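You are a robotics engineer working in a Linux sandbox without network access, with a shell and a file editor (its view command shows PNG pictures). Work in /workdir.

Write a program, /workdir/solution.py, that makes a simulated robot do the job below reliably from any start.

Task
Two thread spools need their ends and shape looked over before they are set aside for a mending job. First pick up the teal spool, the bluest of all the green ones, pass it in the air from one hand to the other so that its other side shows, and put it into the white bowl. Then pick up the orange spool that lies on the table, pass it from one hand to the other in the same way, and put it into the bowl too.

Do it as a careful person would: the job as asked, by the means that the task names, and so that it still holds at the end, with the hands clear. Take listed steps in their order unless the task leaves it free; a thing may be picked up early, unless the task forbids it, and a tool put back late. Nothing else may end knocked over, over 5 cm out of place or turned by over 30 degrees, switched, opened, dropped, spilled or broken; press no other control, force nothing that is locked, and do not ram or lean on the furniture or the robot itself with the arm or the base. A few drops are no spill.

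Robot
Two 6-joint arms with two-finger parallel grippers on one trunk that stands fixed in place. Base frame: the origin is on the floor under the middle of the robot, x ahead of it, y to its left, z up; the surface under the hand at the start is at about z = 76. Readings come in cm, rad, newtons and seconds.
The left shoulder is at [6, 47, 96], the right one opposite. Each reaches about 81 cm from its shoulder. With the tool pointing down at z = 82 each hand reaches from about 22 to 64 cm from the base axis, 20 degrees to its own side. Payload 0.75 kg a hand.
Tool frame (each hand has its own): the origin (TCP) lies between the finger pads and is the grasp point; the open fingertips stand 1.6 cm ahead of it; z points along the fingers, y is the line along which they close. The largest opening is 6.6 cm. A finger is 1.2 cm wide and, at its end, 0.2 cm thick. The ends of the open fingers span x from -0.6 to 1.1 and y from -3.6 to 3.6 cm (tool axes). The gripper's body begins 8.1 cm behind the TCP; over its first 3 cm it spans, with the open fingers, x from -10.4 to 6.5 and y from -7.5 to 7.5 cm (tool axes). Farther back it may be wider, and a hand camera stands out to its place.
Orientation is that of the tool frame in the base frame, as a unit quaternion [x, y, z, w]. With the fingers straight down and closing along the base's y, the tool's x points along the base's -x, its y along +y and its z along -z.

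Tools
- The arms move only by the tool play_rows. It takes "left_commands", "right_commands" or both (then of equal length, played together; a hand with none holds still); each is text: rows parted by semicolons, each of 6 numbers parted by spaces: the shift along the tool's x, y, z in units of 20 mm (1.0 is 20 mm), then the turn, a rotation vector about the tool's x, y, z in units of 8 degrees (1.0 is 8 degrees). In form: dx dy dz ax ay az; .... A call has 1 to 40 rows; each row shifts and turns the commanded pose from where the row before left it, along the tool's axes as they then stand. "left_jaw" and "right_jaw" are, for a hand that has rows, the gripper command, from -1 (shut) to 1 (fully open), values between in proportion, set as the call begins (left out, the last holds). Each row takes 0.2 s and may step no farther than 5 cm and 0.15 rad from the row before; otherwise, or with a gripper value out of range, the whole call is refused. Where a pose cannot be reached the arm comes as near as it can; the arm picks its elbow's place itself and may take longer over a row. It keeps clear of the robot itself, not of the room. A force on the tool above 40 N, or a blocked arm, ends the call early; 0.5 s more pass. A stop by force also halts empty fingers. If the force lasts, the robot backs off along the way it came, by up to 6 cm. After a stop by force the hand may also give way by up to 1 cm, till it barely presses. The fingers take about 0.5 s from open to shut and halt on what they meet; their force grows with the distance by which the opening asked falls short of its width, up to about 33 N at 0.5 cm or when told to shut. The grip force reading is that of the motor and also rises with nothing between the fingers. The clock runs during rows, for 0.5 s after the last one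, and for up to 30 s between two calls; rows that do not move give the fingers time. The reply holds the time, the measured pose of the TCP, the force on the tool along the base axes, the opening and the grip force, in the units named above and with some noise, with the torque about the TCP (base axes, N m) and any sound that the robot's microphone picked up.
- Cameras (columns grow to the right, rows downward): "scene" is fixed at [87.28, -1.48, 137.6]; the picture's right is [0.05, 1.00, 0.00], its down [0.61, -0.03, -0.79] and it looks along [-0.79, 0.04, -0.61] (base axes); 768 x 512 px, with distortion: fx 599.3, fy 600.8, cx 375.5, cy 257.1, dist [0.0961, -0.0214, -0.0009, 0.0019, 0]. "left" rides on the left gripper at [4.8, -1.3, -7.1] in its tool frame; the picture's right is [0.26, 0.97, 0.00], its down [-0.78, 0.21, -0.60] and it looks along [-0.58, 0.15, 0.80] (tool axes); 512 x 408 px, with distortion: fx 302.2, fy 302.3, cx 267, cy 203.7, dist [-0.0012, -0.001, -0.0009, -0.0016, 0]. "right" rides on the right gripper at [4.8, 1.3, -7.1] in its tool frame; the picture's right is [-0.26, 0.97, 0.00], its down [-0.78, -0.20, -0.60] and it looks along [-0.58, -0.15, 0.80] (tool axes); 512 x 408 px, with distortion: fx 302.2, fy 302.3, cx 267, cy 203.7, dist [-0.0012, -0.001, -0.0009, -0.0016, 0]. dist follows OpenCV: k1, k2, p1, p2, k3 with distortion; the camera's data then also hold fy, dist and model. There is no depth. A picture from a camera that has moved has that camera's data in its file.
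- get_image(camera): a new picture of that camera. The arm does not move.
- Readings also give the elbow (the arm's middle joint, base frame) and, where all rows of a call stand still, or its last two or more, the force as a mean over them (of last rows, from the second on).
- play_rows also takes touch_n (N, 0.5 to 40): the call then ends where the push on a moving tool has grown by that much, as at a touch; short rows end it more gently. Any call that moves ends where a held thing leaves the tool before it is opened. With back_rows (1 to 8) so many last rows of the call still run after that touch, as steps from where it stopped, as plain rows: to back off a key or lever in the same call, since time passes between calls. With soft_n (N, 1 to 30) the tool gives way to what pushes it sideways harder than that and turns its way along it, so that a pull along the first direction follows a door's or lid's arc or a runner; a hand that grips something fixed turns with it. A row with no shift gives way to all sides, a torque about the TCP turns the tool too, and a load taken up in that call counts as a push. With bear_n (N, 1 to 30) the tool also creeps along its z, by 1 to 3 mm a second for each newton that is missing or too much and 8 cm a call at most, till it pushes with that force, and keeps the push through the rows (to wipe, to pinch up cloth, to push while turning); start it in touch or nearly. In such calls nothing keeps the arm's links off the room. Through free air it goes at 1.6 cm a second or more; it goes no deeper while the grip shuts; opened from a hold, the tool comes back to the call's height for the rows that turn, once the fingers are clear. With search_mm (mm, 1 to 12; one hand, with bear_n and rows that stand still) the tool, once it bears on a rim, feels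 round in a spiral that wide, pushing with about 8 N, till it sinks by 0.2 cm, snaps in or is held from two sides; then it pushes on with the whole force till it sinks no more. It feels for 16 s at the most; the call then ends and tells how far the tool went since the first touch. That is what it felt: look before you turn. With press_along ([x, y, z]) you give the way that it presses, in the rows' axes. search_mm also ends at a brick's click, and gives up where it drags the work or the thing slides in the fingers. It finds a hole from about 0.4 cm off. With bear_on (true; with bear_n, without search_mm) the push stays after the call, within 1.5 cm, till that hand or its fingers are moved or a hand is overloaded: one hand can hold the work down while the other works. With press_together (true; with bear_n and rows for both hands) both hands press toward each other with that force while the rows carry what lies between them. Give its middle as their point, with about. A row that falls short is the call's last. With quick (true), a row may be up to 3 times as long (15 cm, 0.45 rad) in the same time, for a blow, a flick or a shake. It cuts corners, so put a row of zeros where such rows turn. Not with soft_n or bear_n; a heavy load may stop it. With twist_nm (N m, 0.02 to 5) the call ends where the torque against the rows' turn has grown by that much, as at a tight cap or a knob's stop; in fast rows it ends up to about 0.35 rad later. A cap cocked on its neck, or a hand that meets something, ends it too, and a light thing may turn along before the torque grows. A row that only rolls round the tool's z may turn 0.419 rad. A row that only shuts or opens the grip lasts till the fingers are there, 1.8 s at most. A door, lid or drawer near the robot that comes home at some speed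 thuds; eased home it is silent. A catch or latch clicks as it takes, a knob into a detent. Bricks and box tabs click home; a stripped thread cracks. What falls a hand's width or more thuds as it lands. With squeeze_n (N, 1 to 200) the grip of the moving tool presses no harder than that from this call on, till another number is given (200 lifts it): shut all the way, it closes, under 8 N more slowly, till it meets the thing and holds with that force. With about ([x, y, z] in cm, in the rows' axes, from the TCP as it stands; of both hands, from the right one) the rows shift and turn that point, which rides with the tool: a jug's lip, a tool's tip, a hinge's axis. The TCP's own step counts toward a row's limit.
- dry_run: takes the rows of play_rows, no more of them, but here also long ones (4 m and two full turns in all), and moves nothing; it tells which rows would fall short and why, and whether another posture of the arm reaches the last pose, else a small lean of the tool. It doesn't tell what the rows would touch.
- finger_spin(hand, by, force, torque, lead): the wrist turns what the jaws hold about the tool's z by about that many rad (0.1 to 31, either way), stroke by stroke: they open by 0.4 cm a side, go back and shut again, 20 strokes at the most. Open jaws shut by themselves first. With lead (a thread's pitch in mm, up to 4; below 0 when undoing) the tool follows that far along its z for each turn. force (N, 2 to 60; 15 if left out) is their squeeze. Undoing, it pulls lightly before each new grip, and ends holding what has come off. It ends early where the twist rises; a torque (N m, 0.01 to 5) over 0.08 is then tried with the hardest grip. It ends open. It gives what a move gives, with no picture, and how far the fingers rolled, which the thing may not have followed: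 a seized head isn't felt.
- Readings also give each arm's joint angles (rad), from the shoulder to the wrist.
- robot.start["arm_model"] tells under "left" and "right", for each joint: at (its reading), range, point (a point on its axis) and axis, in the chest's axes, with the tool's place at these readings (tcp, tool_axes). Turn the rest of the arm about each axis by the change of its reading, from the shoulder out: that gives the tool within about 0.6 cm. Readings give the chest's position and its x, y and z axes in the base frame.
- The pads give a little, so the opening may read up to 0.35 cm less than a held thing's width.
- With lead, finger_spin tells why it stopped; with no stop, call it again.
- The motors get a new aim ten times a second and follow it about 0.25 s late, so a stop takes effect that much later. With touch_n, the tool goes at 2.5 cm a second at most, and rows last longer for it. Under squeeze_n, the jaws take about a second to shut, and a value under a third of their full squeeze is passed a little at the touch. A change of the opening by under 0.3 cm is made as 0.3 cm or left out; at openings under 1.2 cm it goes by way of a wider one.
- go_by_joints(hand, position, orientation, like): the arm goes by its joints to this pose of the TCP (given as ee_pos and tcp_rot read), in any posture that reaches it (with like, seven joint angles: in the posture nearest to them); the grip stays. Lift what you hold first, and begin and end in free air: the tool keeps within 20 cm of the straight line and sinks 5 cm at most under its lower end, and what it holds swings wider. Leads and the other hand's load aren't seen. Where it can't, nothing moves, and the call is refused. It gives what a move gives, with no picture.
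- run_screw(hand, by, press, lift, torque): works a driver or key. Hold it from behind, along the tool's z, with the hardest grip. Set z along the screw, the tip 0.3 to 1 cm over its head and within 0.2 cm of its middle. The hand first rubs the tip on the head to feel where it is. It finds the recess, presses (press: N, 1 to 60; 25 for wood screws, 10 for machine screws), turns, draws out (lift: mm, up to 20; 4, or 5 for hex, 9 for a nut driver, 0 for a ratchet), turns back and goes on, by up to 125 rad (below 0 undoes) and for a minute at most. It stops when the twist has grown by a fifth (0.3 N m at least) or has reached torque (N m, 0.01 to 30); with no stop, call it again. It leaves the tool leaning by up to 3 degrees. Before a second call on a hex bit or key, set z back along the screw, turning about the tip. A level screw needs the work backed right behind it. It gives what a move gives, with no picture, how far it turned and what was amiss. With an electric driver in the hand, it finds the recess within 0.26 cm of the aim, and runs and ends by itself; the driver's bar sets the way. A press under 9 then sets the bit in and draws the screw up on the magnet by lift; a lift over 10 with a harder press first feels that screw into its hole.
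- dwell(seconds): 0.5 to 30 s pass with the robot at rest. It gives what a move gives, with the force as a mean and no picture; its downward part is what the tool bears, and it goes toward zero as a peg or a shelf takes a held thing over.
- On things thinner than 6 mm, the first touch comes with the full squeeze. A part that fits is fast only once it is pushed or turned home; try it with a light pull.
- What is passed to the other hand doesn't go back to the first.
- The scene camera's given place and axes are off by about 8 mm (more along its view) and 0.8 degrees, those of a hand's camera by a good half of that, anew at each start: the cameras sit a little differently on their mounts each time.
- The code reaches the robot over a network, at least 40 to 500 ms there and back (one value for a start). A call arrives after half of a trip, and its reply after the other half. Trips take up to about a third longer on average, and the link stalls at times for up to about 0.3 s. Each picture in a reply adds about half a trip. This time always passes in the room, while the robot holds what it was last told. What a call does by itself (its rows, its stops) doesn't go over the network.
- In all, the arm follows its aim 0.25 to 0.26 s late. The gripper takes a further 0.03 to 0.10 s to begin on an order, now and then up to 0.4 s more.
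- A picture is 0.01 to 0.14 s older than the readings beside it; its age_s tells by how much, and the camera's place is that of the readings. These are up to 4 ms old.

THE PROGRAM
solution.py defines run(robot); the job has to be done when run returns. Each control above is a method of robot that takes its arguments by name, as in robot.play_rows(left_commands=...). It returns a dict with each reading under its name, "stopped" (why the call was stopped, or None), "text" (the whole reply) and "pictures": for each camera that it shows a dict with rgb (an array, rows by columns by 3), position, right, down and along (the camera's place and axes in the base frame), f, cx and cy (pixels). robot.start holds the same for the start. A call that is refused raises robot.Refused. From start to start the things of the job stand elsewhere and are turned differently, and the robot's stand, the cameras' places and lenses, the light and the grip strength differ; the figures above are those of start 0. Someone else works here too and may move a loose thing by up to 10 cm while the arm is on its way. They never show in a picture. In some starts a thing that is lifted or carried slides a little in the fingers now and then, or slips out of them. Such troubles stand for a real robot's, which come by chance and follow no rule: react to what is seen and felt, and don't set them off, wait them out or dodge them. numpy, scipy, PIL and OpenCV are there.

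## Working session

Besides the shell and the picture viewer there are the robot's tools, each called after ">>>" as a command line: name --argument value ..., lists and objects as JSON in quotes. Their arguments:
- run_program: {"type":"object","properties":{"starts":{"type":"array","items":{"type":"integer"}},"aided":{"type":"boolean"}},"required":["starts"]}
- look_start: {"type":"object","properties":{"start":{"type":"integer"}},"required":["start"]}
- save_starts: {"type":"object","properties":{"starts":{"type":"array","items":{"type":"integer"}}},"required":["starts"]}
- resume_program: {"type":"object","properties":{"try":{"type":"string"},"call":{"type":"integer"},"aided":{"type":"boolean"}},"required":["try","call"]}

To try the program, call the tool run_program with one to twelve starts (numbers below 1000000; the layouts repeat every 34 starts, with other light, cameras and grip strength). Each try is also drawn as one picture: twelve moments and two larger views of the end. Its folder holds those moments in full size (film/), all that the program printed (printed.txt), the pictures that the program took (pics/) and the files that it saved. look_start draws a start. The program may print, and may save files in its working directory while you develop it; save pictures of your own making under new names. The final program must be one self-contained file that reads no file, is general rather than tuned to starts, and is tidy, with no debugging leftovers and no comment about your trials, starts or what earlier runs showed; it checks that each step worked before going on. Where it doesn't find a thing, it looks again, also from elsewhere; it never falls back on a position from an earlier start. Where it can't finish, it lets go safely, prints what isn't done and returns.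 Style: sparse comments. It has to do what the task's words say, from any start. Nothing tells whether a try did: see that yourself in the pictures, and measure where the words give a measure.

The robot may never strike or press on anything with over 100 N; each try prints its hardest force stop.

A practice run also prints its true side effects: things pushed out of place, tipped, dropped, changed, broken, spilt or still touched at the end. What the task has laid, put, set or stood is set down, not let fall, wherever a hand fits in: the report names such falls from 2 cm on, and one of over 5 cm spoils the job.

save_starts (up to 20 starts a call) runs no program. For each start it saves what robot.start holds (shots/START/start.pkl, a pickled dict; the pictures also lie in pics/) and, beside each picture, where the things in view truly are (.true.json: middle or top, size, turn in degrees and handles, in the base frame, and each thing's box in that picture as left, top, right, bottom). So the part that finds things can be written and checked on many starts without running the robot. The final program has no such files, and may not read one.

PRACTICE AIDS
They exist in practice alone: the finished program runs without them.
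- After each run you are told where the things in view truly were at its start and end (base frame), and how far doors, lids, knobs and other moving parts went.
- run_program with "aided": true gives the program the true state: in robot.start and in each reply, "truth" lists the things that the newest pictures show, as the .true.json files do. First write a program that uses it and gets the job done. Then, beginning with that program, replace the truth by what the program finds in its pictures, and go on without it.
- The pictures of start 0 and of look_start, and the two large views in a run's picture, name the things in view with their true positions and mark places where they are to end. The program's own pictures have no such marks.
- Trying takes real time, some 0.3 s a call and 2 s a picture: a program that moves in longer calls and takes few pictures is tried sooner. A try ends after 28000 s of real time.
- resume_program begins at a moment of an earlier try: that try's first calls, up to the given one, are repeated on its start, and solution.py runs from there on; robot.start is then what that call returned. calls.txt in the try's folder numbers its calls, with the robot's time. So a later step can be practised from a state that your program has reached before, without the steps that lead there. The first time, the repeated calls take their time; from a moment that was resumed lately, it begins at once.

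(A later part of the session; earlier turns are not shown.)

```bash
cd /workdir; ls runs/003_start0 runs/003_start0/pics | head -70; head -c 6000 runs/003_start0/printed.txt; grep "^t=" runs/003_start0/printed.txt | head -12 | tail -8; cat runs/003_start0/calls.txt | cut -c1-120 | head -12
```

```text
runs/003_start0:
calls.txt
film
film.png
log.pkl
pics
printed.txt
solution.py

runs/003_start0/pics:
000_left.json
000_left.png
000_right.json
000_right.png
000_scene.json
000_scene.png
003_left.json
003_left.png
004_right.json
004_right.png
005_scene.json
005_scene.png
008_left.json
008_left.png
009_right.json
009_right.png
012_left.json
012_left.png
014_right.json
014_right.png
017_left.json
017_left.png
018_right.json
018_right.png
022_left.json
022_left.png
023_right.json
023_right.png
024_scene.json
024_scene.png
030_left.json
030_left.png
031_right.json
031_right.png
034_left.json
034_left.png
035_right.json
035_right.png
037_left.json
037_left.png
038_right.json
038_right.png
040_left.json
040_left.png
041_right.json
041_right.png
044_left.json
044_left.png
045_right.json
045_right.png
/workdir/runs/003_start0 ['Refused', 'start']
t=6.6 left cmd [40. 12. 95.] err [ 0.05 -0.26  0.84] [-0.65 -0.81 -0.81] F [4.2, -1.6, 4.9] open 6.6 0.1 q [ 0.42  0.5   2.    1.91  1.34 -0.98] None []
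t=6.6 right cmd [ 42.6 -12.   95. ] err [-0.1   0.35  0.79] [ 0.81 -1.3   0.49] F [3.3, 2.0, 4.3] open 6.6 0.1 q [0.4  0.54 1.91 1.89 1.34 2.2 ] None []
time_s: 6.6
left_ee_pos: [40.05, 11.74, 95.84]
left_tcp_rot: [-0.01, -0.703, 0.711, 0.0]
left_wrist_force: [4.2, -1.6, 4.9]
left_torque: [-0.24, 0.0, -0.36]
left_opening: 6.6
left_gripper_force: 0.1
left_joint angles: [0.419, 0.496, 0.0, 1.998, 1.906, 1.342, -0.981]
left_elbow: [23.79, 39.1, 119.51]
right_ee_pos: [42.5, -11.65, 95.79]
right_tcp_rot: [-0.702, -0.011, -0.005, 0.712]
right_wrist_force: [3.3, 2.0, 4.3]
right_torque: [0.06, -0.07, 0.22]
right_opening: 6.6
right_gripper_force: 0.1
right_joint angles: [0.396, 0.543, 0.0, 1.906, 1.885, 1.337, 2.199]
right_elbow: [25.01, -39.0, 118.62]
left joints allow a turn about the tool's z of: [1.92, -4.014]
right joints allow a turn about the tool's z of: [0.698, -5.236]
chest position: [-0.01, 0.01, 96.0]
chest axes: [[1.0, 0.0, 0.0], [0.0, 1.0, 0.0], [0.0, 0.0, 1.0]]
dict_keys(['stopped', 'text', 'time_s', 'left_ee_pos', 'left_tcp_rot', 'left_wrist_force', 'left_torque', 'left_opening', 'left_gripper_force', 'left_joint angles', 'left_elbow', 'right_ee_pos', 'right_tcp_rot', 'right_wrist_force', 'right_torque', 'right_opening', 'right_gripper_force', 'right_joint angles', 'right_elbow', "left joints allow a turn about the tool's z of", "right joints allow a turn about the tool's z of", 'chest position', 'chest axes', 'truth', 'pictures'])
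taken
dict_keys(['stopped', 'text', 'taken', 'truth', 'pictures'])
every row is in reach
t=9.6 left cmd [40.  6. 95.] err [-0.26  0.11  0.45] [-0.32 -0.08 -0.24] F [-11.6, 9.6, 5.6] open 4.99 0.1 q [ 0.55  0.55  1.9   2.01  1.24 -0.96] None []
t=9.6 right cmd [42.6 -6.  95. ] err [-0.27 -0.1   0.53] [ 0.16 -0.08  0.57] F [-13.9, -10.0, 4.6] open 4.99 0.0 q [0.52 0.59 1.8  1.97 1.23 2.24] None []
every row is in reach
t=12.3 left cmd [40.  3. 95.] err [-0.17  0.18  0.43] [-0.32 -0.08 -0.24] F [-12.4, 11.5, 6.0] open 4.99 0.0 q [ 0.61  0.58  1.83  2.05  1.19 -0.94] None []
t=12.3 right cmd [42.6 -3.  95. ] err [-0.21 -0.15  0.38] [ 0.16 -0.16  0.49] F [-13.2, -10.7, 5.2] open 4.99 0.0 q [0.58 0.63 1.73 2.   1.18 2.26] None []
every row is in reach
t=14.9 left cmd [40.   1.5 95. ] err [-0.13  0.13  0.33] [-0.32 -0.08 -0.24] F [-13.0, 11.5, 6.1] open 4.99 0.0 q [ 0.64  0.61  1.79  2.07  1.16 -0.93] None []
t=14.9 right cmd [42.6 -1.5 95. ] err [-0.13 -0.16  0.46] [ 0.32 -0.08  0.24] F [-8.4, -7.2, 4.4] open 4.99 0.1 q [0.61 0.65 1.69 2.02 1.16 2.27] None []
every row is in reach
t=17.6 left cmd [40.  0. 95.] err [-0.23  0.18  0.34] [-0.16  0.   -0.16] F [-13.0, 10.8, 5.2] open 4.99 0.0 q [ 0.67  0.62  1.75  2.09  1.13 -0.92] None []
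t=17.6 right cmd [42.6  0.  95. ] err [-0.11 -0.09  0.36] [ 0.16 -0.32  0.16] F [-12.8, -11.7, 5.8] open 4.99 0.0 q [0.64 0.67 1.64 2.04 1.12 2.28] None []
time_s: 17.6
left_ee_pos: [39.77, 0.18, 95.34]
left_tcp_rot: [-0.001, -0.706, 0.708, 0.001]
left_wrist_force: [-13.0, 10.8, 5.2]
left_torque: [-0.22, -0.08, -0.34]
left_opening: 4.99
left_gripper_force: 0.0
left_joint angles: [0.67, 0.625, 0.0, 1.749, 2.087, 1.129, -0.923]
left_elbow: [23.49, 33.1, 116.9]
right_ee_pos: [42.49, -0.09, 95.36]
right_tcp_rot: [-0.706, -0.003, -0.001, 0.708]
right_wrist_force: [-12.8, -11.7, 5.8]
right_torque: [0.21, -0.1, 0.35]
right_opening: 4.99
right_gripper_force: 0.0
right_joint angles: [0.635, 0.674, 0.0, 1.644, 2.037, 1.124, 2.279]
right_elbow: [24.79, -33.1, 115.68]
left joints allow a turn about the tool's z of: [2.094, -3.84]
right joints allow a turn about the tool's z of: [0.698, -5.236]
chest position: [-0.01, 0.01, 96.0]
chest axes: [[1.0, 0.0, 0.0], [0.0, 1.0, 0.0], [0.0, 0.0, 1.0]]
every row is in reach
every row is in reach
every row is in reach
t=20.9 left cmd [40.  8. 95.] err [ 0.16 -0.38 -1.12] [0.49 1.54 0.08] F [13.7, -8.9, -10.0] open 4.99 0.1 q [ 0.52  0.57  1.92  1.99  1.26 -0.96] None []
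t=20.9 right cmd [42.6 -8.  95. ] err [ 0.12  0.31 -1.17] [-0.32  1.38 -0.24] F [14.8, 8.6, -9.6] open 4.99 0.0 q [0.48 0.62 1.83 1.95 1.26 2.23] None []
t=22.2 left cmd [40.  8. 95.] err [ 0.08 -0.33 -1.  ] [ 0.49  1.38 -0.08] F [13.3, -6.8, -10.3] open 6.6 0.1 q [ 0.52  0.57  1.93  1.99  1.26 -0.96] None []
t=22.2 right cmd [42.6 -8.  95. ] err [ 0.07  0.28 -1.12] [-0.4   1.38 -0.08] F [14.3, 8.6, -10.3] open 6.6 0.1 q [0.48 0.62 1.83 1.95 1.26 2.23] None []
t=24.3 left cmd [40.  8. 95.] err [ 0.06 -0.32 -0.97] [ 0.49  1.38 -0.08] F [5.7, -4.4, -7.6] open 4.99 0.0 q [ 0.52  0.56  1.93  1.99  1.26 -0.96] None []
t=24.3 right cmd [42.6 -8.  95. ] err [ 0.03  0.25 -1.05] [-0.4   1.38 -0.08] F [14.3, 8.3, -8.9] open 4.99 0.1 q [0.48 0.61 1.83 1.95 1.26 2.23] None []
t=26.4 left cmd [40.  8. 95.] err [ 0.05 -0.3  -0.91] [ 0.4   1.3  -0.16] F [5.6, -3.0, -6.5] open 3.3 0.1 q [ 0.52  0.56  1.93  1.99  1.26 -0.96] None []
t=26.4 right cmd [42.6 -8.  95. ] err [ 0.    0.22 -1.04] [-0.4   1.3  -0.16] F [12.2, 8.4, -9.0] open 3.3 0.0 q [0.48 0.61 1.83 1.95 1.26 2.23] None []
t=28.4 left cmd [40.  8. 95.] err [ 0.   -0.29 -0.91] [ 0.49  1.3  -0.32] F [5.6, -3.1, -9.3] open 1.6 0.0 q [ 0.52  0.56  1.93  1.98  1.26 -0.96] None []
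t=28.4 right cmd [42.6 -8.  95. ] err [ 0.02  0.16 -1.04] [-0.4   1.3  -0.16] F [9.4, 6.5, -8.5] open 1.69 0.1 q [0.48 0.61 1.84 1.95 1.26 2.23] None []
t=30.5 left cmd [40.  8. 95.] err [ 0.04 -0.25 -0.83] [ 0.4   1.13 -0.16] F [7.2, -4.1, -7.9] open 0.0 25.7 q [ 0.52  0.56  1.93  1.99  1.26 -0.96] None []
t=30.5 right cmd [42.6 -8.  95. ] err [ 0.01  0.14 -1.01] [-0.4   1.3  -0.16] F [7.3, 3.9, -7.4] open 0.0 25.7 q [0.48 0.61 1.84 1.95 1.26 2.23] None []
t=12.3 left cmd [40.  3. 95.] err [-0.17  0.18  0.43] [-0.32 -0.08 -0.24] F [-12.4, 11.5, 6.0] open 4.99 0.0 q [ 0.61  0.58  1.83  2.05  1.19 -0.94] None []
t=12.3 right cmd [42.6 -3.  95. ] err [-0.21 -0.15  0.38] [ 0.16 -0.16  0.49] F [-13.2, -10.7, 5.2] open 4.99 0.0 q [0.58 0.63 1.73 2.   1.18 2.26] None []
t=14.9 left cmd [40.   1.5 95. ] err [-0.13  0.13  0.33] [-0.32 -0.08 -0.24] F [-13.0, 11.5, 6.1] open 4.99 0.0 q [ 0.64  0.61  1.79  2.07  1.16 -0.93] None []
t=14.9 right cmd [42.6 -1.5 95. ] err [-0.13 -0.16  0.46] [ 0.32 -0.08  0.24] F [-8.4, -7.2, 4.4] open 4.99 0.1 q [0.61 0.65 1.69 2.02 1.16 2.27] None []
t=17.6 left cmd [40.  0. 95.] err [-0.23  0.18  0.34] [-0.16  0.   -0.16] F [-13.0, 10.8, 5.2] open 4.99 0.0 q [ 0.67  0.62  1.75  2.09  1.13 -0.92] None []
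t=17.6 right cmd [42.6  0.  95. ] err [-0.11 -0.09  0.36] [ 0.16 -0.32  0.16] F [-12.8, -11.7, 5.8] open 4.99 0.0 q [0.64 0.67 1.64 2.04 1.12 2.28] None []
t=20.9 left cmd [40.  8. 95.] err [ 0.16 -0.38 -1.12] [0.49 1.54 0.08] F [13.7, -8.9, -10.0] open 4.99 0.1 q [ 0.52  0.57  1.92  1.99  1.26 -0.96] None []
t=20.9 right cmd [42.6 -8.  95. ] err [ 0.12  0.31 -1.17] [-0.32  1.38 -0.24] F [14.8, 8.6, -9.6] open 4.99 0.0 q [0.48 0.62 1.83 1.95 1.26 2.23] None []
1 6.6 s play_rows
2 6.9 s get_image
3 7.2 s get_image
4 7.4 s get_image
5 7.7 s dry_run
6 9.6 s play_rows
7 9.8 s get_image
8 10.1 s get_image
9 10.4 s dry_run
10 12.3 s play_rows
11 12.4 s get_image
12 12.7 s get_image
```

View /workdir/runs/003_start0/film.png

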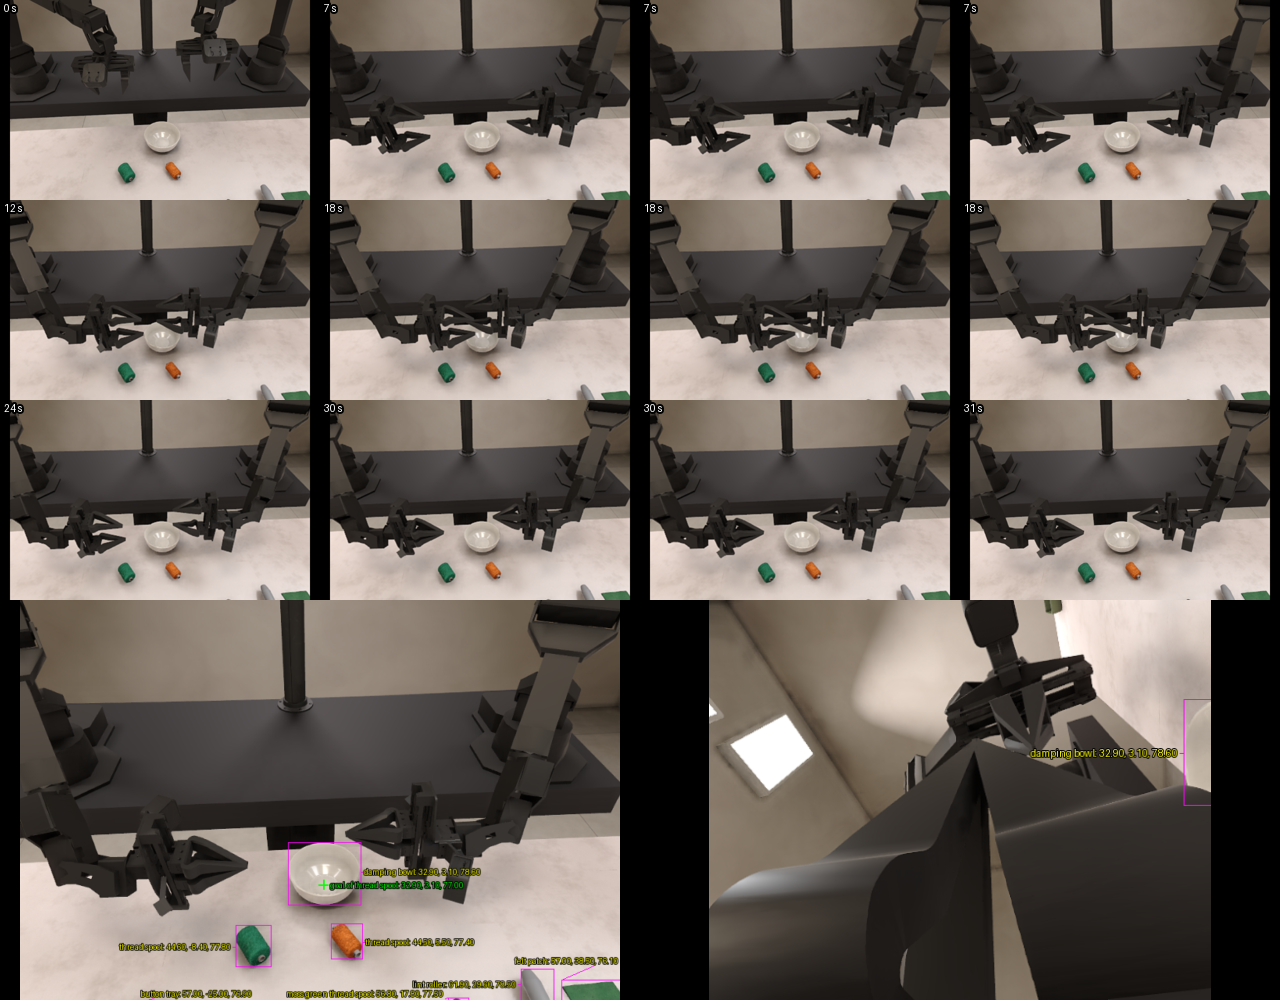

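```bash
cd /workdir; python3 -c "
import cv2, numpy as np
d='runs/003_start0/pics/'
g=lambda n:(255*(cv2.imread(d+n+'.png')/255.)**0.6).astype('uint8')
cv2.imwrite('dev/h.png',np.vstack([np.hstack([g('008_left'),g('012_left'),g('022_left')]),np.hstack([g('009_right'),g('014_right'),g('023_right')]),np.hstack([g('030_left'),g('037_left'),g('040_left')])]))
s=g('024_scene')[230:420,180:600]; s2=g('005_scene')[200:390,120:620]
cv2.imwrite('dev/s.png',np.vstack([cv2.resize(s,(1260,570),interpolation=cv2.INTER_CUBIC),cv2.resize(s2,(1260,479),interpolation=cv2.INTER_CUBIC)]))
"
```

```text
(no output)
```

View /workdir/dev/h.png

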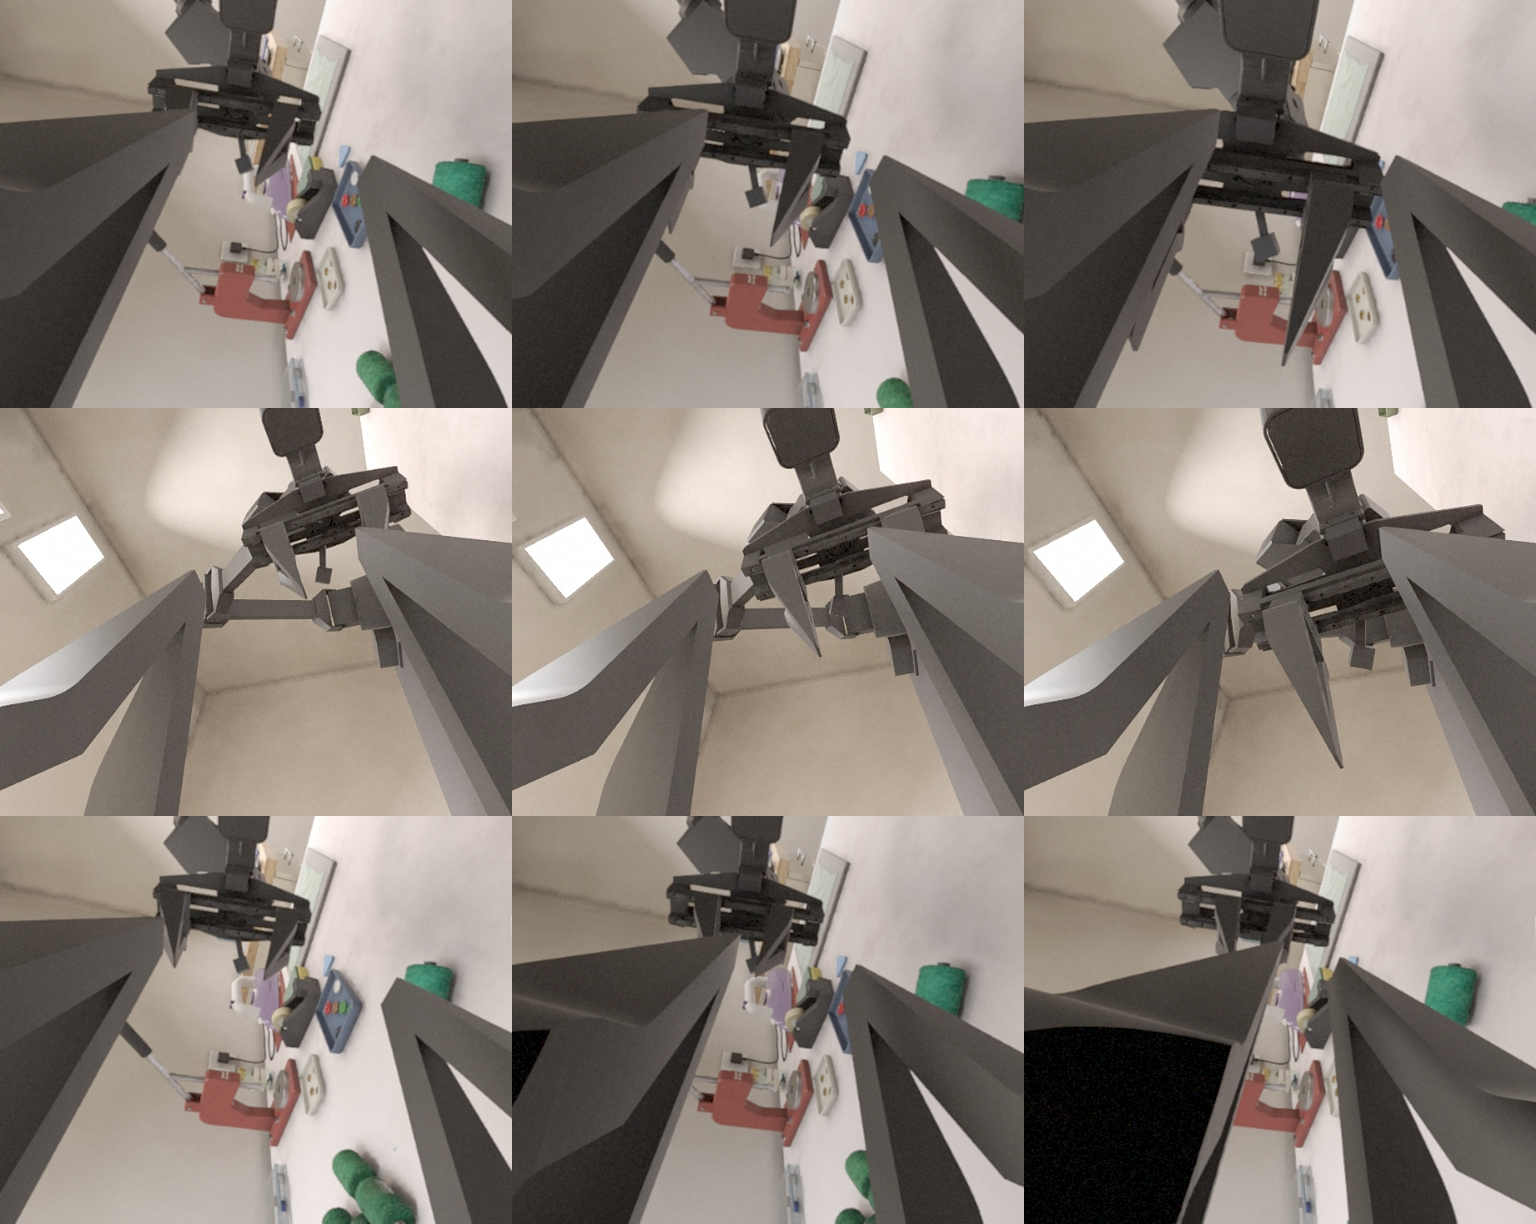

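View /workdir/dev/s.png

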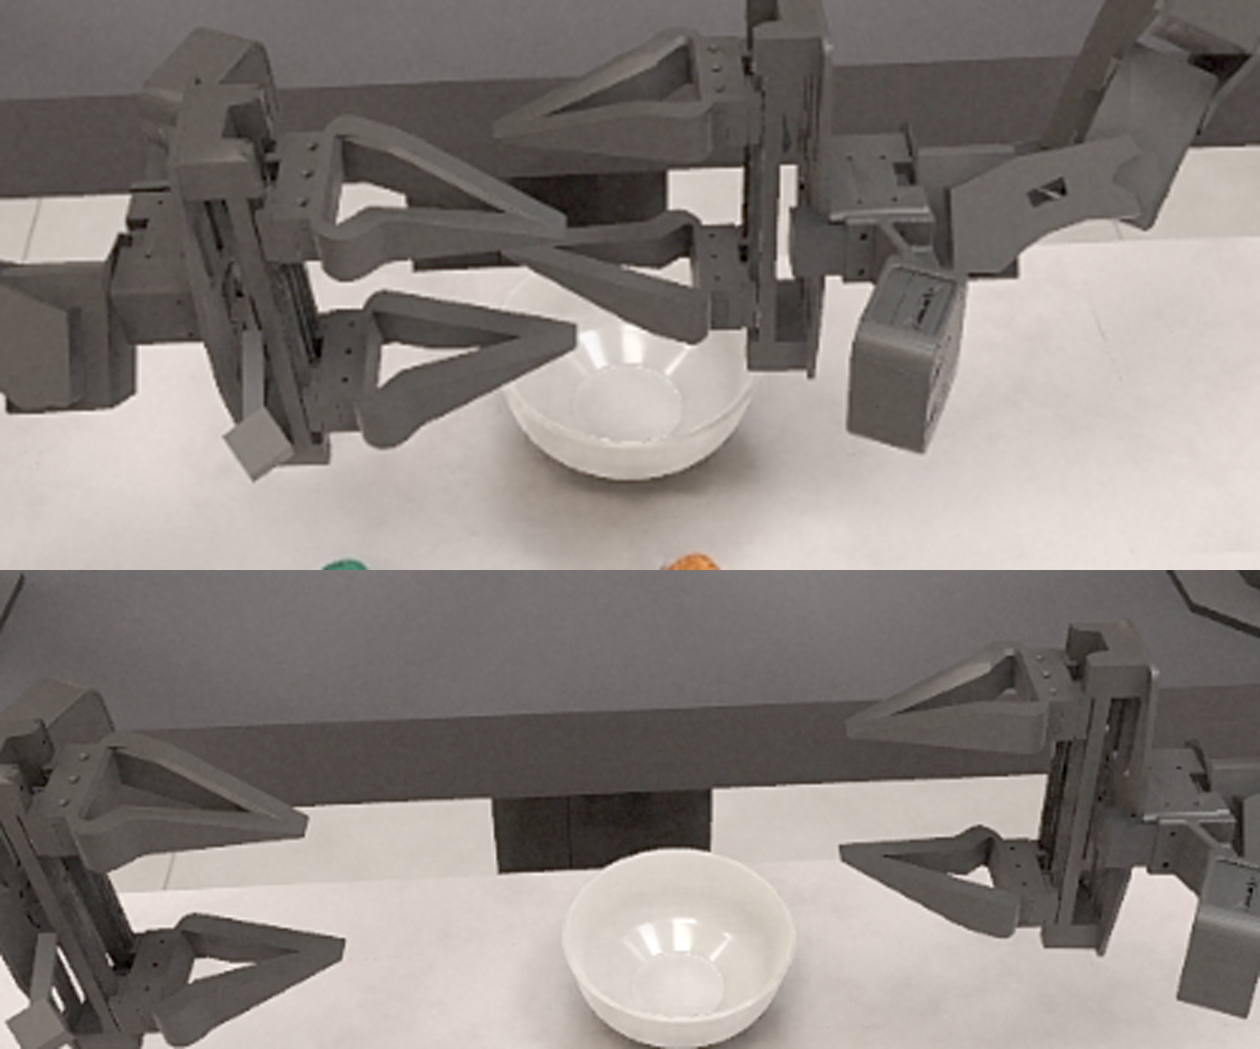

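```bash
cd /workdir; cat > dev/tips.py <<'EOF'
import pickle, numpy as np, cv2
from scipy.spatial.transform import Rotation as Rot
np.set_printoptions(precision=3,suppress=True,linewidth=150)
tiles=[]
for s in range(6):
    d=pickle.load(open(f'shots/{s}/start.pkl','rb'))
    for h in ('left','right'):
        p=d['pictures'][h]
        R=Rot.from_quat(d[h+'_tcp_rot']).as_matrix(); t=np.array(d[h+'_ee_pos'])
        C=np.c_[p['right'],p['down'],p['along']]
        print(s,h,R.T@(p['position']-t),(R.T@C).T.ravel(),p['f'],p['cx'],p['cy'],p['dist'],p['rgb'].shape)
    print(d['pictures']['scene']['f'],d['pictures']['scene']['dist'],d['pictures']['scene']['model'])
import collections
print(collections.Counter((pickle.load(open(f'shots/{s}/start.pkl','rb'))['pictures'][c]['model'],c) for s in range(40) for c in ('scene','left','right')))
d=pickle.load(open(f'shots/0/start.pkl','rb'))
g=lambda im:(255*(im[:,:,::-1]/255.)**0.45).astype('uint8')
cv2.imwrite('dev/h.png',cv2.resize(np.hstack([g(d['pictures'][h]['rgb']) for h in ('left','right')]),None,fx=1.7,fy=1.7,interpolation=cv2.INTER_CUBIC))
EOF
python3 dev/tips.py
```

```text
0 left [ 4.873 -1.31  -6.985] [ 0.256  0.967 -0.001 -0.776  0.205 -0.596 -0.576  0.153  0.803] 302.2 267.0 203.7 [-0.001 -0.001 -0.001 -0.002  0.   ] (408, 512, 3)
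0 right [ 4.683  1.363 -7.004] [-0.256  0.967  0.001 -0.776 -0.205 -0.596 -0.576 -0.154  0.803] 302.2 267.0 203.7 [-0.001 -0.001 -0.001 -0.002  0.   ] (408, 512, 3)
599.3 [ 0.096 -0.021 -0.001  0.002  0.   ] radial
1 left [ 4.913 -1.28  -6.984] [ 0.256  0.967  0.001 -0.775  0.206 -0.597 -0.577  0.153  0.802] 302.2 267.0 203.7 [-0.001 -0.001 -0.001 -0.002  0.   ] (408, 512, 3)
1 right [ 4.66   1.27  -7.007] [-0.256  0.967 -0.    -0.776 -0.205 -0.597 -0.577 -0.152  0.802] 302.2 267.0 203.7 [-0.001 -0.001 -0.001 -0.002  0.   ] (408, 512, 3)
556.5 [ 0.096 -0.021 -0.001  0.002  0.   ] radial
2 left [ 4.796 -1.23  -7.015] [ 0.257  0.966 -0.001 -0.776  0.206 -0.596 -0.576  0.153  0.803] 302.2 267.0 203.7 [-0.001 -0.001 -0.001 -0.002  0.   ] (408, 512, 3)
2 right [ 4.81   1.163 -7.031] [-0.255  0.967  0.001 -0.776 -0.204 -0.596 -0.576 -0.153  0.803] 302.2 267.0 203.7 [-0.001 -0.001 -0.001 -0.002  0.   ] (408, 512, 3)
548.9 [ 0.096 -0.021 -0.001  0.002  0.   ] radial
3 left [ 4.724 -1.287 -7.02 ] [ 0.255  0.967 -0.001 -0.776  0.204 -0.597 -0.577  0.153  0.803] 302.2 267.0 203.7 [-0.001 -0.001 -0.001 -0.002  0.   ] (408, 512, 3)
3 right [ 4.904  1.325 -7.027] [-0.257  0.966  0.    -0.776 -0.206 -0.596 -0.576 -0.154  0.803] 302.2 267.0 203.7 [-0.001 -0.001 -0.001 -0.002  0.   ] (408, 512, 3)
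670.7 [ 0.096 -0.021 -0.001  0.002  0.   ] radial
4 left [ 4.784 -1.243 -7.042] [ 0.256  0.967 -0.002 -0.775  0.204 -0.598 -0.578  0.154  0.801] 302.2 267.0 203.7 [-0.001 -0.001 -0.001 -0.002  0.   ] (408, 512, 3)
4 right [ 4.892  1.199 -7.053] [-0.257  0.966 -0.001 -0.775 -0.206 -0.598 -0.578 -0.153  0.802] 302.2 267.0 203.7 [-0.001 -0.001 -0.001 -0.002  0.   ] (408, 512, 3)
562.8 [ 0.096 -0.021 -0.001  0.002  0.   ] radial
5 left [ 4.754 -1.287 -7.03 ] [ 0.256  0.967  0.002 -0.775  0.206 -0.597 -0.578  0.151  0.802] 302.2 267.0 203.7 [-0.001 -0.001 -0.001 -0.002  0.   ] (408, 512, 3)
5 right [ 4.918  1.31  -7.005] [-0.257  0.966 -0.    -0.774 -0.206 -0.598 -0.578 -0.154  0.801] 302.2 267.0 203.7 [-0.001 -0.001 -0.001 -0.002  0.   ] (408, 512, 3)
597.4 [ 0.096 -0.021 -0.001  0.002  0.   ] radial
Counter({('radial', 'scene'): 40, ('radial', 'left'): 40, ('radial', 'right'): 40})
```

View /workdir/dev/h.png

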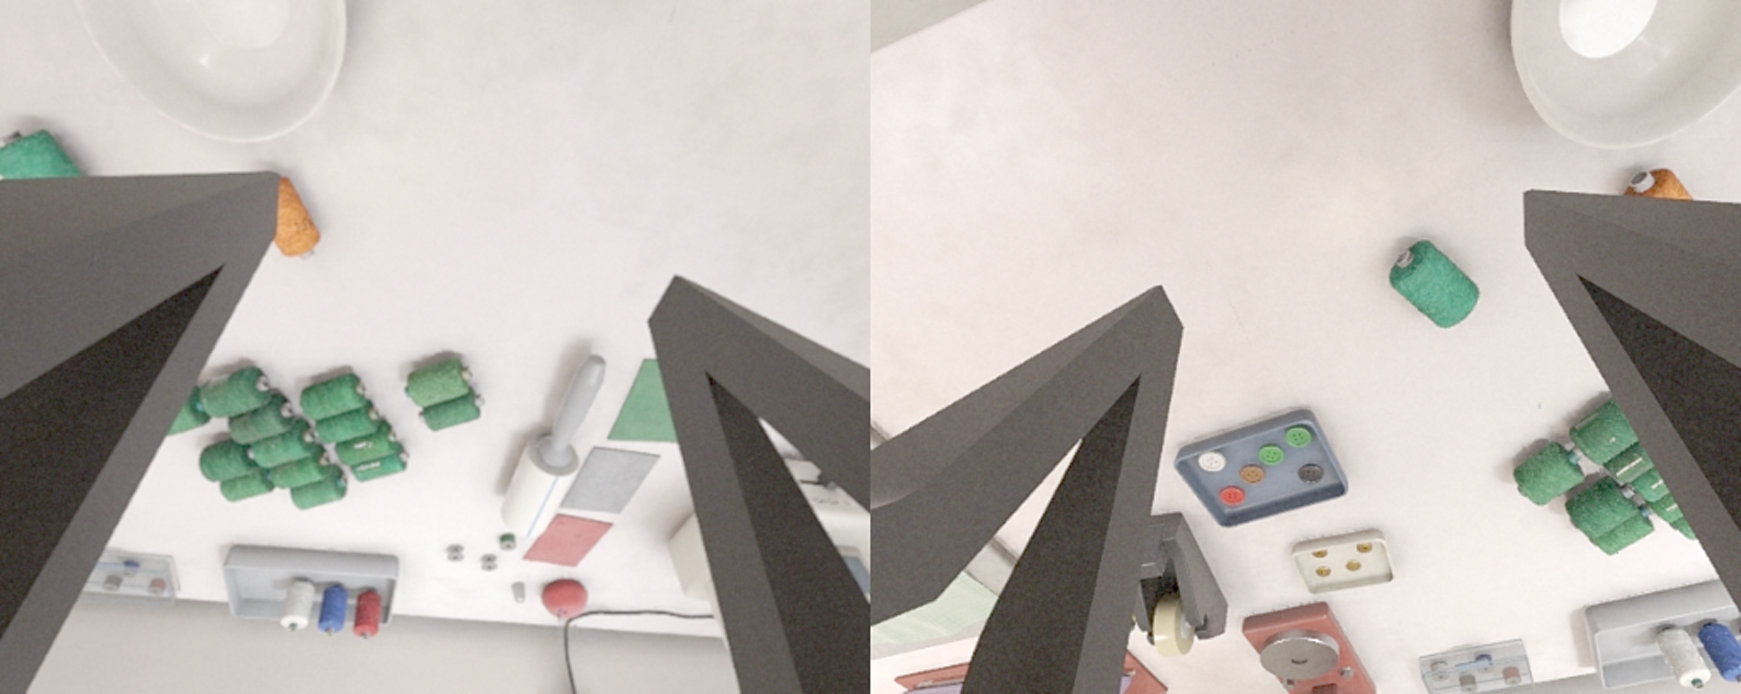

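```bash
cd /workdir; cat > dev/fingerfit.py <<'EOF'
import pickle, numpy as np, cv2
from scipy.spatial.transform import Rotation as Rot
from scipy.optimize import least_squares
from scipy.ndimage import map_coordinates
from scipy.sparse import lil_matrix
np.set_printoptions(precision=3,suppress=True,linewidth=150)
def rv(v): return Rot.from_rotvec(v).as_matrix()
S=[pickle.load(open(f'shots/{s}/start.pkl','rb')) for s in range(40)]
MNT={}
for h in ('left','right'):
    ts=[];Cs=[]
    for d in S:
        p=d['pictures'][h]; R=Rot.from_quat(d[h+'_tcp_rot']).as_matrix()
        ts.append(R.T@(p['position']-d[h+'_ee_pos'])); Cs.append(R.T@np.c_[p['right'],p['down'],p['along']])
    MNT[h]=(np.mean(ts,0),Rot.from_matrix(np.array(Cs)).mean().as_matrix()); print(h,MNT[h],np.std(ts,0))
def proj(p,t,C,X):
    c=(X-t)@C; x=c[...,0]/c[...,2]; y=c[...,1]/c[...,2]; k1,k2,p1,p2,k3=p['dist']; r2=x*x+y*y
    g=1+k1*r2+k2*r2**2
    return np.stack([p['cx']+p['f']*(x*g+2*p1*x*y+p2*(r2+2*x*x)),p['cy']+p['fy']*(y*g+p1*(r2+2*y*y)+2*p2*x*y)],-1)
def rays(p,uv):
    K=np.array([[p['f'],0,p['cx']],[0,p['fy'],p['cy']],[0,0,1]])
    n=cv2.undistortPoints(np.array(uv,float).reshape(-1,1,2),K,p['dist']).reshape(-1,2)
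    return np.c_[n,np.ones(len(n))]
# model: upper edge (2 pts), tip edge, lower edge
M=np.array([[0.45,0.2,1.6,1.7,0.9,-1.5],[0.45,0.0,1.6,-0.45,0.0,1.6],[-0.45,0,1.6,-1.3,0.1,-3.0]]).reshape(3,2,3)
def seg(M,k,sg,w=3.3):
    a=M[k].copy(); a[:,1]=(a[:,1]+w)*sg; return a
def edges(p,t,C,M,reach):
    g=cv2.GaussianBlur(p['rgb'].astype(np.float32).max(2),(0,0),0.7); out=[]
    for sg in (-1,1):
        ins=proj(p,t,C,np.array([0.1,sg*3.4,0.3]))
        for k in range(3):
            a=seg(M,k,sg); n=8 if k==1 else 30
            s=np.linspace(0.25,0.75,n) if k==1 else np.linspace(0.06,1,n)
            uv=proj(p,t,C,a[0]+s[:,None]*(a[1]-a[0])); d=uv[-1]-uv[0]; nn=np.array([d[1],-d[0]])/np.linalg.norm(d)
            if nn@(uv[0]-ins)<0: nn=-nn
            o=np.arange(-reach,reach+.01,0.25); P=uv[:,None]+o[None,:,None]*nn
            f=lambda P:map_coordinates(g,[P[...,1],P[...,0]],order=1,cval=np.nan)
            gi=f(P-2.5*nn); gr=f(P+0.5*nn)-f(P-0.5*nn); gr=np.where(gi<75,gr,0); gr=np.nan_to_num(gr)
            j=gr.argmax(1)
            for i in range(n):
                if gr[i,j[i]]>18 and 0<j[i]<len(o)-1:
                    w=np.clip(gr[i,max(0,j[i]-5):j[i]+6]-0.5*gr[i,j[i]],0,None); oo=(w@o[max(0,j[i]-5):j[i]+6])/w.sum()
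                    out.append((sg,k,*(uv[i]+oo*nn)))
    out=np.array(out); return out[:,0],out[:,1].astype(int),rays(p,out[:,2:]),out[:,2:]
def res(M,t,C,E):
    sg,k,r,_=E; A=M[k].copy(); A[:,:,1]=(A[:,:,1]+3.3)*sg[:,None]
    c=(A-t)@C; l=np.cross(c[:,0],c[:,1]); return 302*(l*r).sum(1)/np.linalg.norm(l[:,:2],axis=1)
def cam(h,x): return MNT[h][0]+x[:3],MNT[h][1]@rv(x[3:])
PR=np.array([.3,.3,.3,.005,.005,.005])
items=[(d['pictures'][h],h) for d in S for h in ('left','right')]
X=np.zeros((80,6))
for it,reach in enumerate((35,20,8,4,3)):
    Es=[edges(p,*cam(h,x),M,reach) for (p,h),x in zip(items,X)]
    M0=M.copy()
    def mk(m):
        M=M0.copy(); M[0,0,:2]=m[0:2];M[0,1,:2]=m[2:4];M[1,:,1]=m[4];M[1,0,2]=m[5];M[1,1,2]=m[6];M[2,0,:2]=m[7:9];M[2,1,:2]=m[9:11]; return M
    m0=np.r_[M[0,0,:2],M[0,1,:2],M[1,0,1],M[1,0,2],M[1,1,2],M[2,0,:2],M[2,1,:2]]
    sc=max(0.5,reach/8)
    def F(v):
        Mm=mk(v[:11]); X=v[11:].reshape(-1,6); o=[]
        for (p,h),x,E in zip(items,X,Es):
            r=res(Mm,*cam(h,x),E)/sc; o.append(np.r_[np.sign(r)*np.sqrt(np.log1p(r*r))*0.4,x/PR])
        return np.concatenate(o)
    n=[len(E[0])+6 for E in Es]; J=lil_matrix((sum(n),11+480),dtype=int); J[:,:11]=1; o=0
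    for i,k in enumerate(n): J[o:o+k,11+6*i:17+6*i]=1; o+=k
    r=least_squares(F,np.r_[m0,X.ravel()],jac_sparsity=J,x_scale=np.r_[np.ones(11)*.1,np.tile(PR,80)],max_nfev=40)
    M=mk(r.x[:11]); X=r.x[11:].reshape(-1,6)
    rr=[res(M,*cam(h,x),E) for (p,h),x,E in zip(items,X,Es)]
    print(reach,M.reshape(3,6),'\n mean',X.mean(0),'sd',X.std(0),'med res',np.median(np.abs(np.concatenate(rr))),'worst',max(np.median(np.abs(a)) for a in rr),min(n))
print(np.abs(X).max(0))
pickle.dump((M,X,MNT),open('dev/finger.pkl','wb'))
EOF
time python3 dev/fingerfit.py
```

```text
left (array([ 4.807, -1.279, -7.02 ]), array([[ 0.256, -0.776, -0.577],
       [ 0.967,  0.205,  0.153],
       [-0.   , -0.597,  0.803]])) [0.058 0.043 0.021]
right (array([ 4.798,  1.288, -7.018]), array([[-0.256, -0.776, -0.577],
       [ 0.967, -0.205, -0.153],
       [ 0.001, -0.597,  0.802]])) [0.1   0.08  0.017]
35 [[ 1.103 -0.489  1.6    1.748  0.803 -1.5  ]
 [ 0.45  -0.403  0.18  -0.45  -0.403 -1.078]
 [ 0.858 -0.479  1.6   -0.778 -0.06  -3.   ]] 
 mean [-0.     0.029  0.    -0.     0.    -0.   ] sd [0.299 0.312 0.278 0.    0.001 0.001] med res 0.5583013035757641 worst 2.050665672183633 88
20 [[ 1.174 -0.73   1.6    1.804  0.616 -1.5  ]
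 [ 0.45  -0.374  0.446 -0.45  -0.374 -4.511]
 [ 1.085 -0.578  1.6   -0.566 -0.17  -3.   ]] 
 mean [-0.     0.031  0.    -0.     0.    -0.   ] sd [0.309 0.339 0.321 0.    0.001 0.001] med res 0.37033600566173713 worst 1.1524723829516768 90
8 [[ 1.21  -0.851  1.6    1.844  0.483 -1.5  ]
 [ 0.45  -0.345  0.499 -0.45  -0.345 -3.995]
 [ 1.195 -0.66   1.6   -0.442 -0.226 -3.   ]] 
 mean [ 0.    0.03  0.   -0.    0.   -0.  ] sd [0.31  0.353 0.347 0.001 0.001 0.003] med res 0.17490318294678708 worst 0.3118957886419319 80
4 [[ 1.207 -0.841  1.6    1.841  0.488 -1.5  ]
 [ 0.45  -0.361  0.311 -0.45  -0.361 -4.041]
 [ 1.189 -0.663  1.6   -0.452 -0.219 -3.   ]] 
 mean [-0.001  0.029  0.     0.     0.    -0.   ] sd [0.311 0.352 0.354 0.002 0.002 0.004] med res 0.1087696946381306 worst 0.20825006578962474 77
3 [[ 1.21  -0.849  1.6    1.842  0.483 -1.5  ]
 [ 0.45  -0.362  0.297 -0.45  -0.362 -4.061]
 [ 1.199 -0.669  1.6   -0.447 -0.222 -3.   ]] 
 mean [-0.001  0.029  0.     0.     0.    -0.   ] sd [0.311 0.353 0.354 0.002 0.002 0.004] med res 0.10659788693502853 worst 0.19446349958886117 78
[0.82  0.869 0.991 0.004 0.004 0.009]
real	0m25.965s
user	0m28.086s
sys	0m0.363s
```

```bash
cd /workdir; python3 -c "
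import pickle,numpy as np
np.set_printoptions(precision=2,suppress=True,linewidth=170)
M,X,MNT=pickle.load(open('dev/finger.pkl','rb'))
for i,h in enumerate(('left','right')):
    x=X[i::2]; print(h,x.mean(0),x.std(0)); c=x[:,:3]@MNT[h][1]; print(' in cam axes',c.mean(0),c.std(0)); print(c.T)
"
```

```text
left [-0.03  0.3   0.01  0.    0.   -0.  ] [0.31 0.26 0.36 0.   0.   0.  ]
 in cam axes [0.28 0.08 0.07] [0.27 0.22 0.42]
[[-0.07  0.14  0.58  0.16  0.01  0.28  0.02  0.42  0.31  0.04  0.31  0.01  0.06  0.35  0.43  0.05  0.47  0.    0.09  0.28 -0.08  0.85  0.82 -0.03  0.72  0.01  0.45
   0.55  0.51  0.65  0.42  0.46 -0.1   0.54  0.09 -0.1  -0.02  0.47  0.39  0.61]
 [ 0.09  0.05 -0.18  0.21  0.3   0.31  0.18 -0.13  0.44 -0.05 -0.08 -0.07  0.47 -0.17  0.09  0.23 -0.17  0.28 -0.29  0.16  0.21  0.17  0.27  0.01 -0.05 -0.15  0.16
  -0.04  0.04  0.16 -0.14  0.21  0.15 -0.09 -0.25 -0.21 -0.3   0.54  0.39  0.29]
 [ 0.95 -0.65  0.05 -0.1   0.08  0.13  0.51  0.56  0.39 -0.21  0.64  0.15 -0.14 -0.22  0.14 -0.03 -0.34 -0.01  0.22  0.39  0.17 -0.24  0.16  0.98  0.58 -0.34 -0.23
  -0.17 -0.29 -0.4  -0.2   0.79  0.24 -0.34 -0.61  0.37  0.32  0.44 -0.95 -0.01]]
right [ 0.03 -0.24 -0.01 -0.    0.    0.  ] [0.31 0.19 0.35 0.   0.   0.  ]
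 in cam axes [-0.24  0.04  0.01] [0.19 0.19 0.43]
[[-0.51 -0.08 -0.21 -0.3  -0.19 -0.19 -0.32 -0.28 -0.32  0.01 -0.57 -0.34  0.16  0.06 -0.13 -0.14 -0.03 -0.16 -0.4  -0.25 -0.14 -0.37 -0.2  -0.61 -0.19  0.15 -0.32
  -0.34 -0.02 -0.17 -0.27 -0.6  -0.52 -0.06 -0.16 -0.1  -0.49 -0.35 -0.2  -0.31]
 [ 0.05  0.08  0.01 -0.17 -0.16  0.37  0.05 -0.02 -0.13 -0.02  0.22  0.28  0.52  0.15  0.2  -0.13 -0.01  0.06 -0.22 -0.15 -0.43  0.28  0.16  0.21  0.12  0.05 -0.18
   0.27 -0.08  0.12 -0.21 -0.01 -0.09  0.35 -0.02 -0.16  0.01  0.01  0.07 -0.03]
 [ 0.25 -0.25 -0.59 -0.03  0.58  0.37  0.41  0.2  -0.61  0.3   0.46 -0.47  0.49 -0.42 -0.4   0.02 -0.46  0.45 -0.27 -0.3  -0.77  0.02  0.32 -0.8  -0.24  0.06  0.61
  -0.11 -0.6   0.02  0.1  -0.5   0.62  0.19  0.56  0.8   0.31  0.01  0.35 -0.09]]
```

```bash
cd /workdir; python3 - <<'EOF'
import re
s=open('dev/fingerfit.py').read()
a=s.index("    def mk(m):"); b=s.index("    sc=max")
s=s[:a]+'''    def mk(m):
        M=M0.copy(); M[0,0,:2]=m[0:2];M[0,1,:2]=m[2:4];M[1,:,1]=m[4];M[1,0,2]=m[5];M[1,1,2]=m[6];M[2,0,:2]=m[7],0;M[2,1,:2]=m[9:11]; return M
    m0=np.r_[M[0,0,:2],M[0,1,:2],M[1,0,1],M[1,0,2],M[1,1,2],M[2,0,:2],M[2,1,:2]]
'''+s[b:]
s=s.replace("M=np.array([[0.45,0.2,1.6,1.7,0.9,-1.5],[0.45,0.0,1.6,-0.45,0.0,1.6],[-0.45,0,1.6,-1.3,0.1,-3.0]])","M=np.array([[0.85,0.25,1.6,1.5,1.5,-1.5],[0.8,0.0,1.7,-0.05,0.0,1.7],[-0.1,0,1.6,-1.7,0.4,-3.0]])")
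s=s.replace("M[1,:,1]=m[4];M[1,0,2]=m[5];M[1,1,2]=m[6]","M[1,:,1]=m[4];M[1,0,2]=m[5];M[1,1,2]=m[6]").replace("(35,20,8,4,3)","(35,20,8,4,3,3)")
open('dev/fingerfit.py','w').write(s)
EOF
python3 dev/fingerfit.py | tail -9; python3 -c "
import pickle,numpy as np
np.set_printoptions(precision=2,suppress=True,linewidth=170)
M,X,MNT=pickle.load(open('dev/finger.pkl','rb'))
for i,h in enumerate(('left','right')):
    x=X[i::2]; print(h,x.mean(0),x.std(0)); c=x[:,:3]@MNT[h][1]; print(' in cam axes',c.mean(0),c.std(0))
"
```

```text
3 [[ 0.874  0.301  1.6    1.512  1.604 -1.5  ]
 [ 0.8   -0.007  1.603 -0.05  -0.007  1.611]
 [-0.092  0.     1.6   -1.733  0.448 -3.   ]] 
 mean [-0.     0.035  0.007  0.     0.001 -0.   ] sd [0.371 0.287 0.43  0.003 0.003 0.005] med res 0.08566366164104927 worst 0.43118048612769855 112
3 [[ 0.874  0.301  1.6    1.512  1.604 -1.5  ]
 [ 0.8   -0.007  1.603 -0.05  -0.007  1.611]
 [-0.092  0.     1.6   -1.733  0.448 -3.   ]] 
 mean [ 0.     0.035  0.007  0.     0.001 -0.   ] sd [0.371 0.287 0.43  0.003 0.003 0.005] med res 0.08550590709201827 worst 0.4300339025484051 112
[0.981 0.778 1.19  0.007 0.006 0.018]
left [-0.03  0.11  0.03  0.    0.   -0.  ] [0.38 0.32 0.44 0.   0.   0.  ]
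 in cam axes [0.09 0.03 0.06] [0.33 0.24 0.52]
right [ 0.03 -0.04 -0.01  0.    0.    0.  ] [0.36 0.23 0.42 0.   0.   0.01]
 in cam axes [-0.04 -0.01 -0.02] [0.22 0.22 0.51]
```

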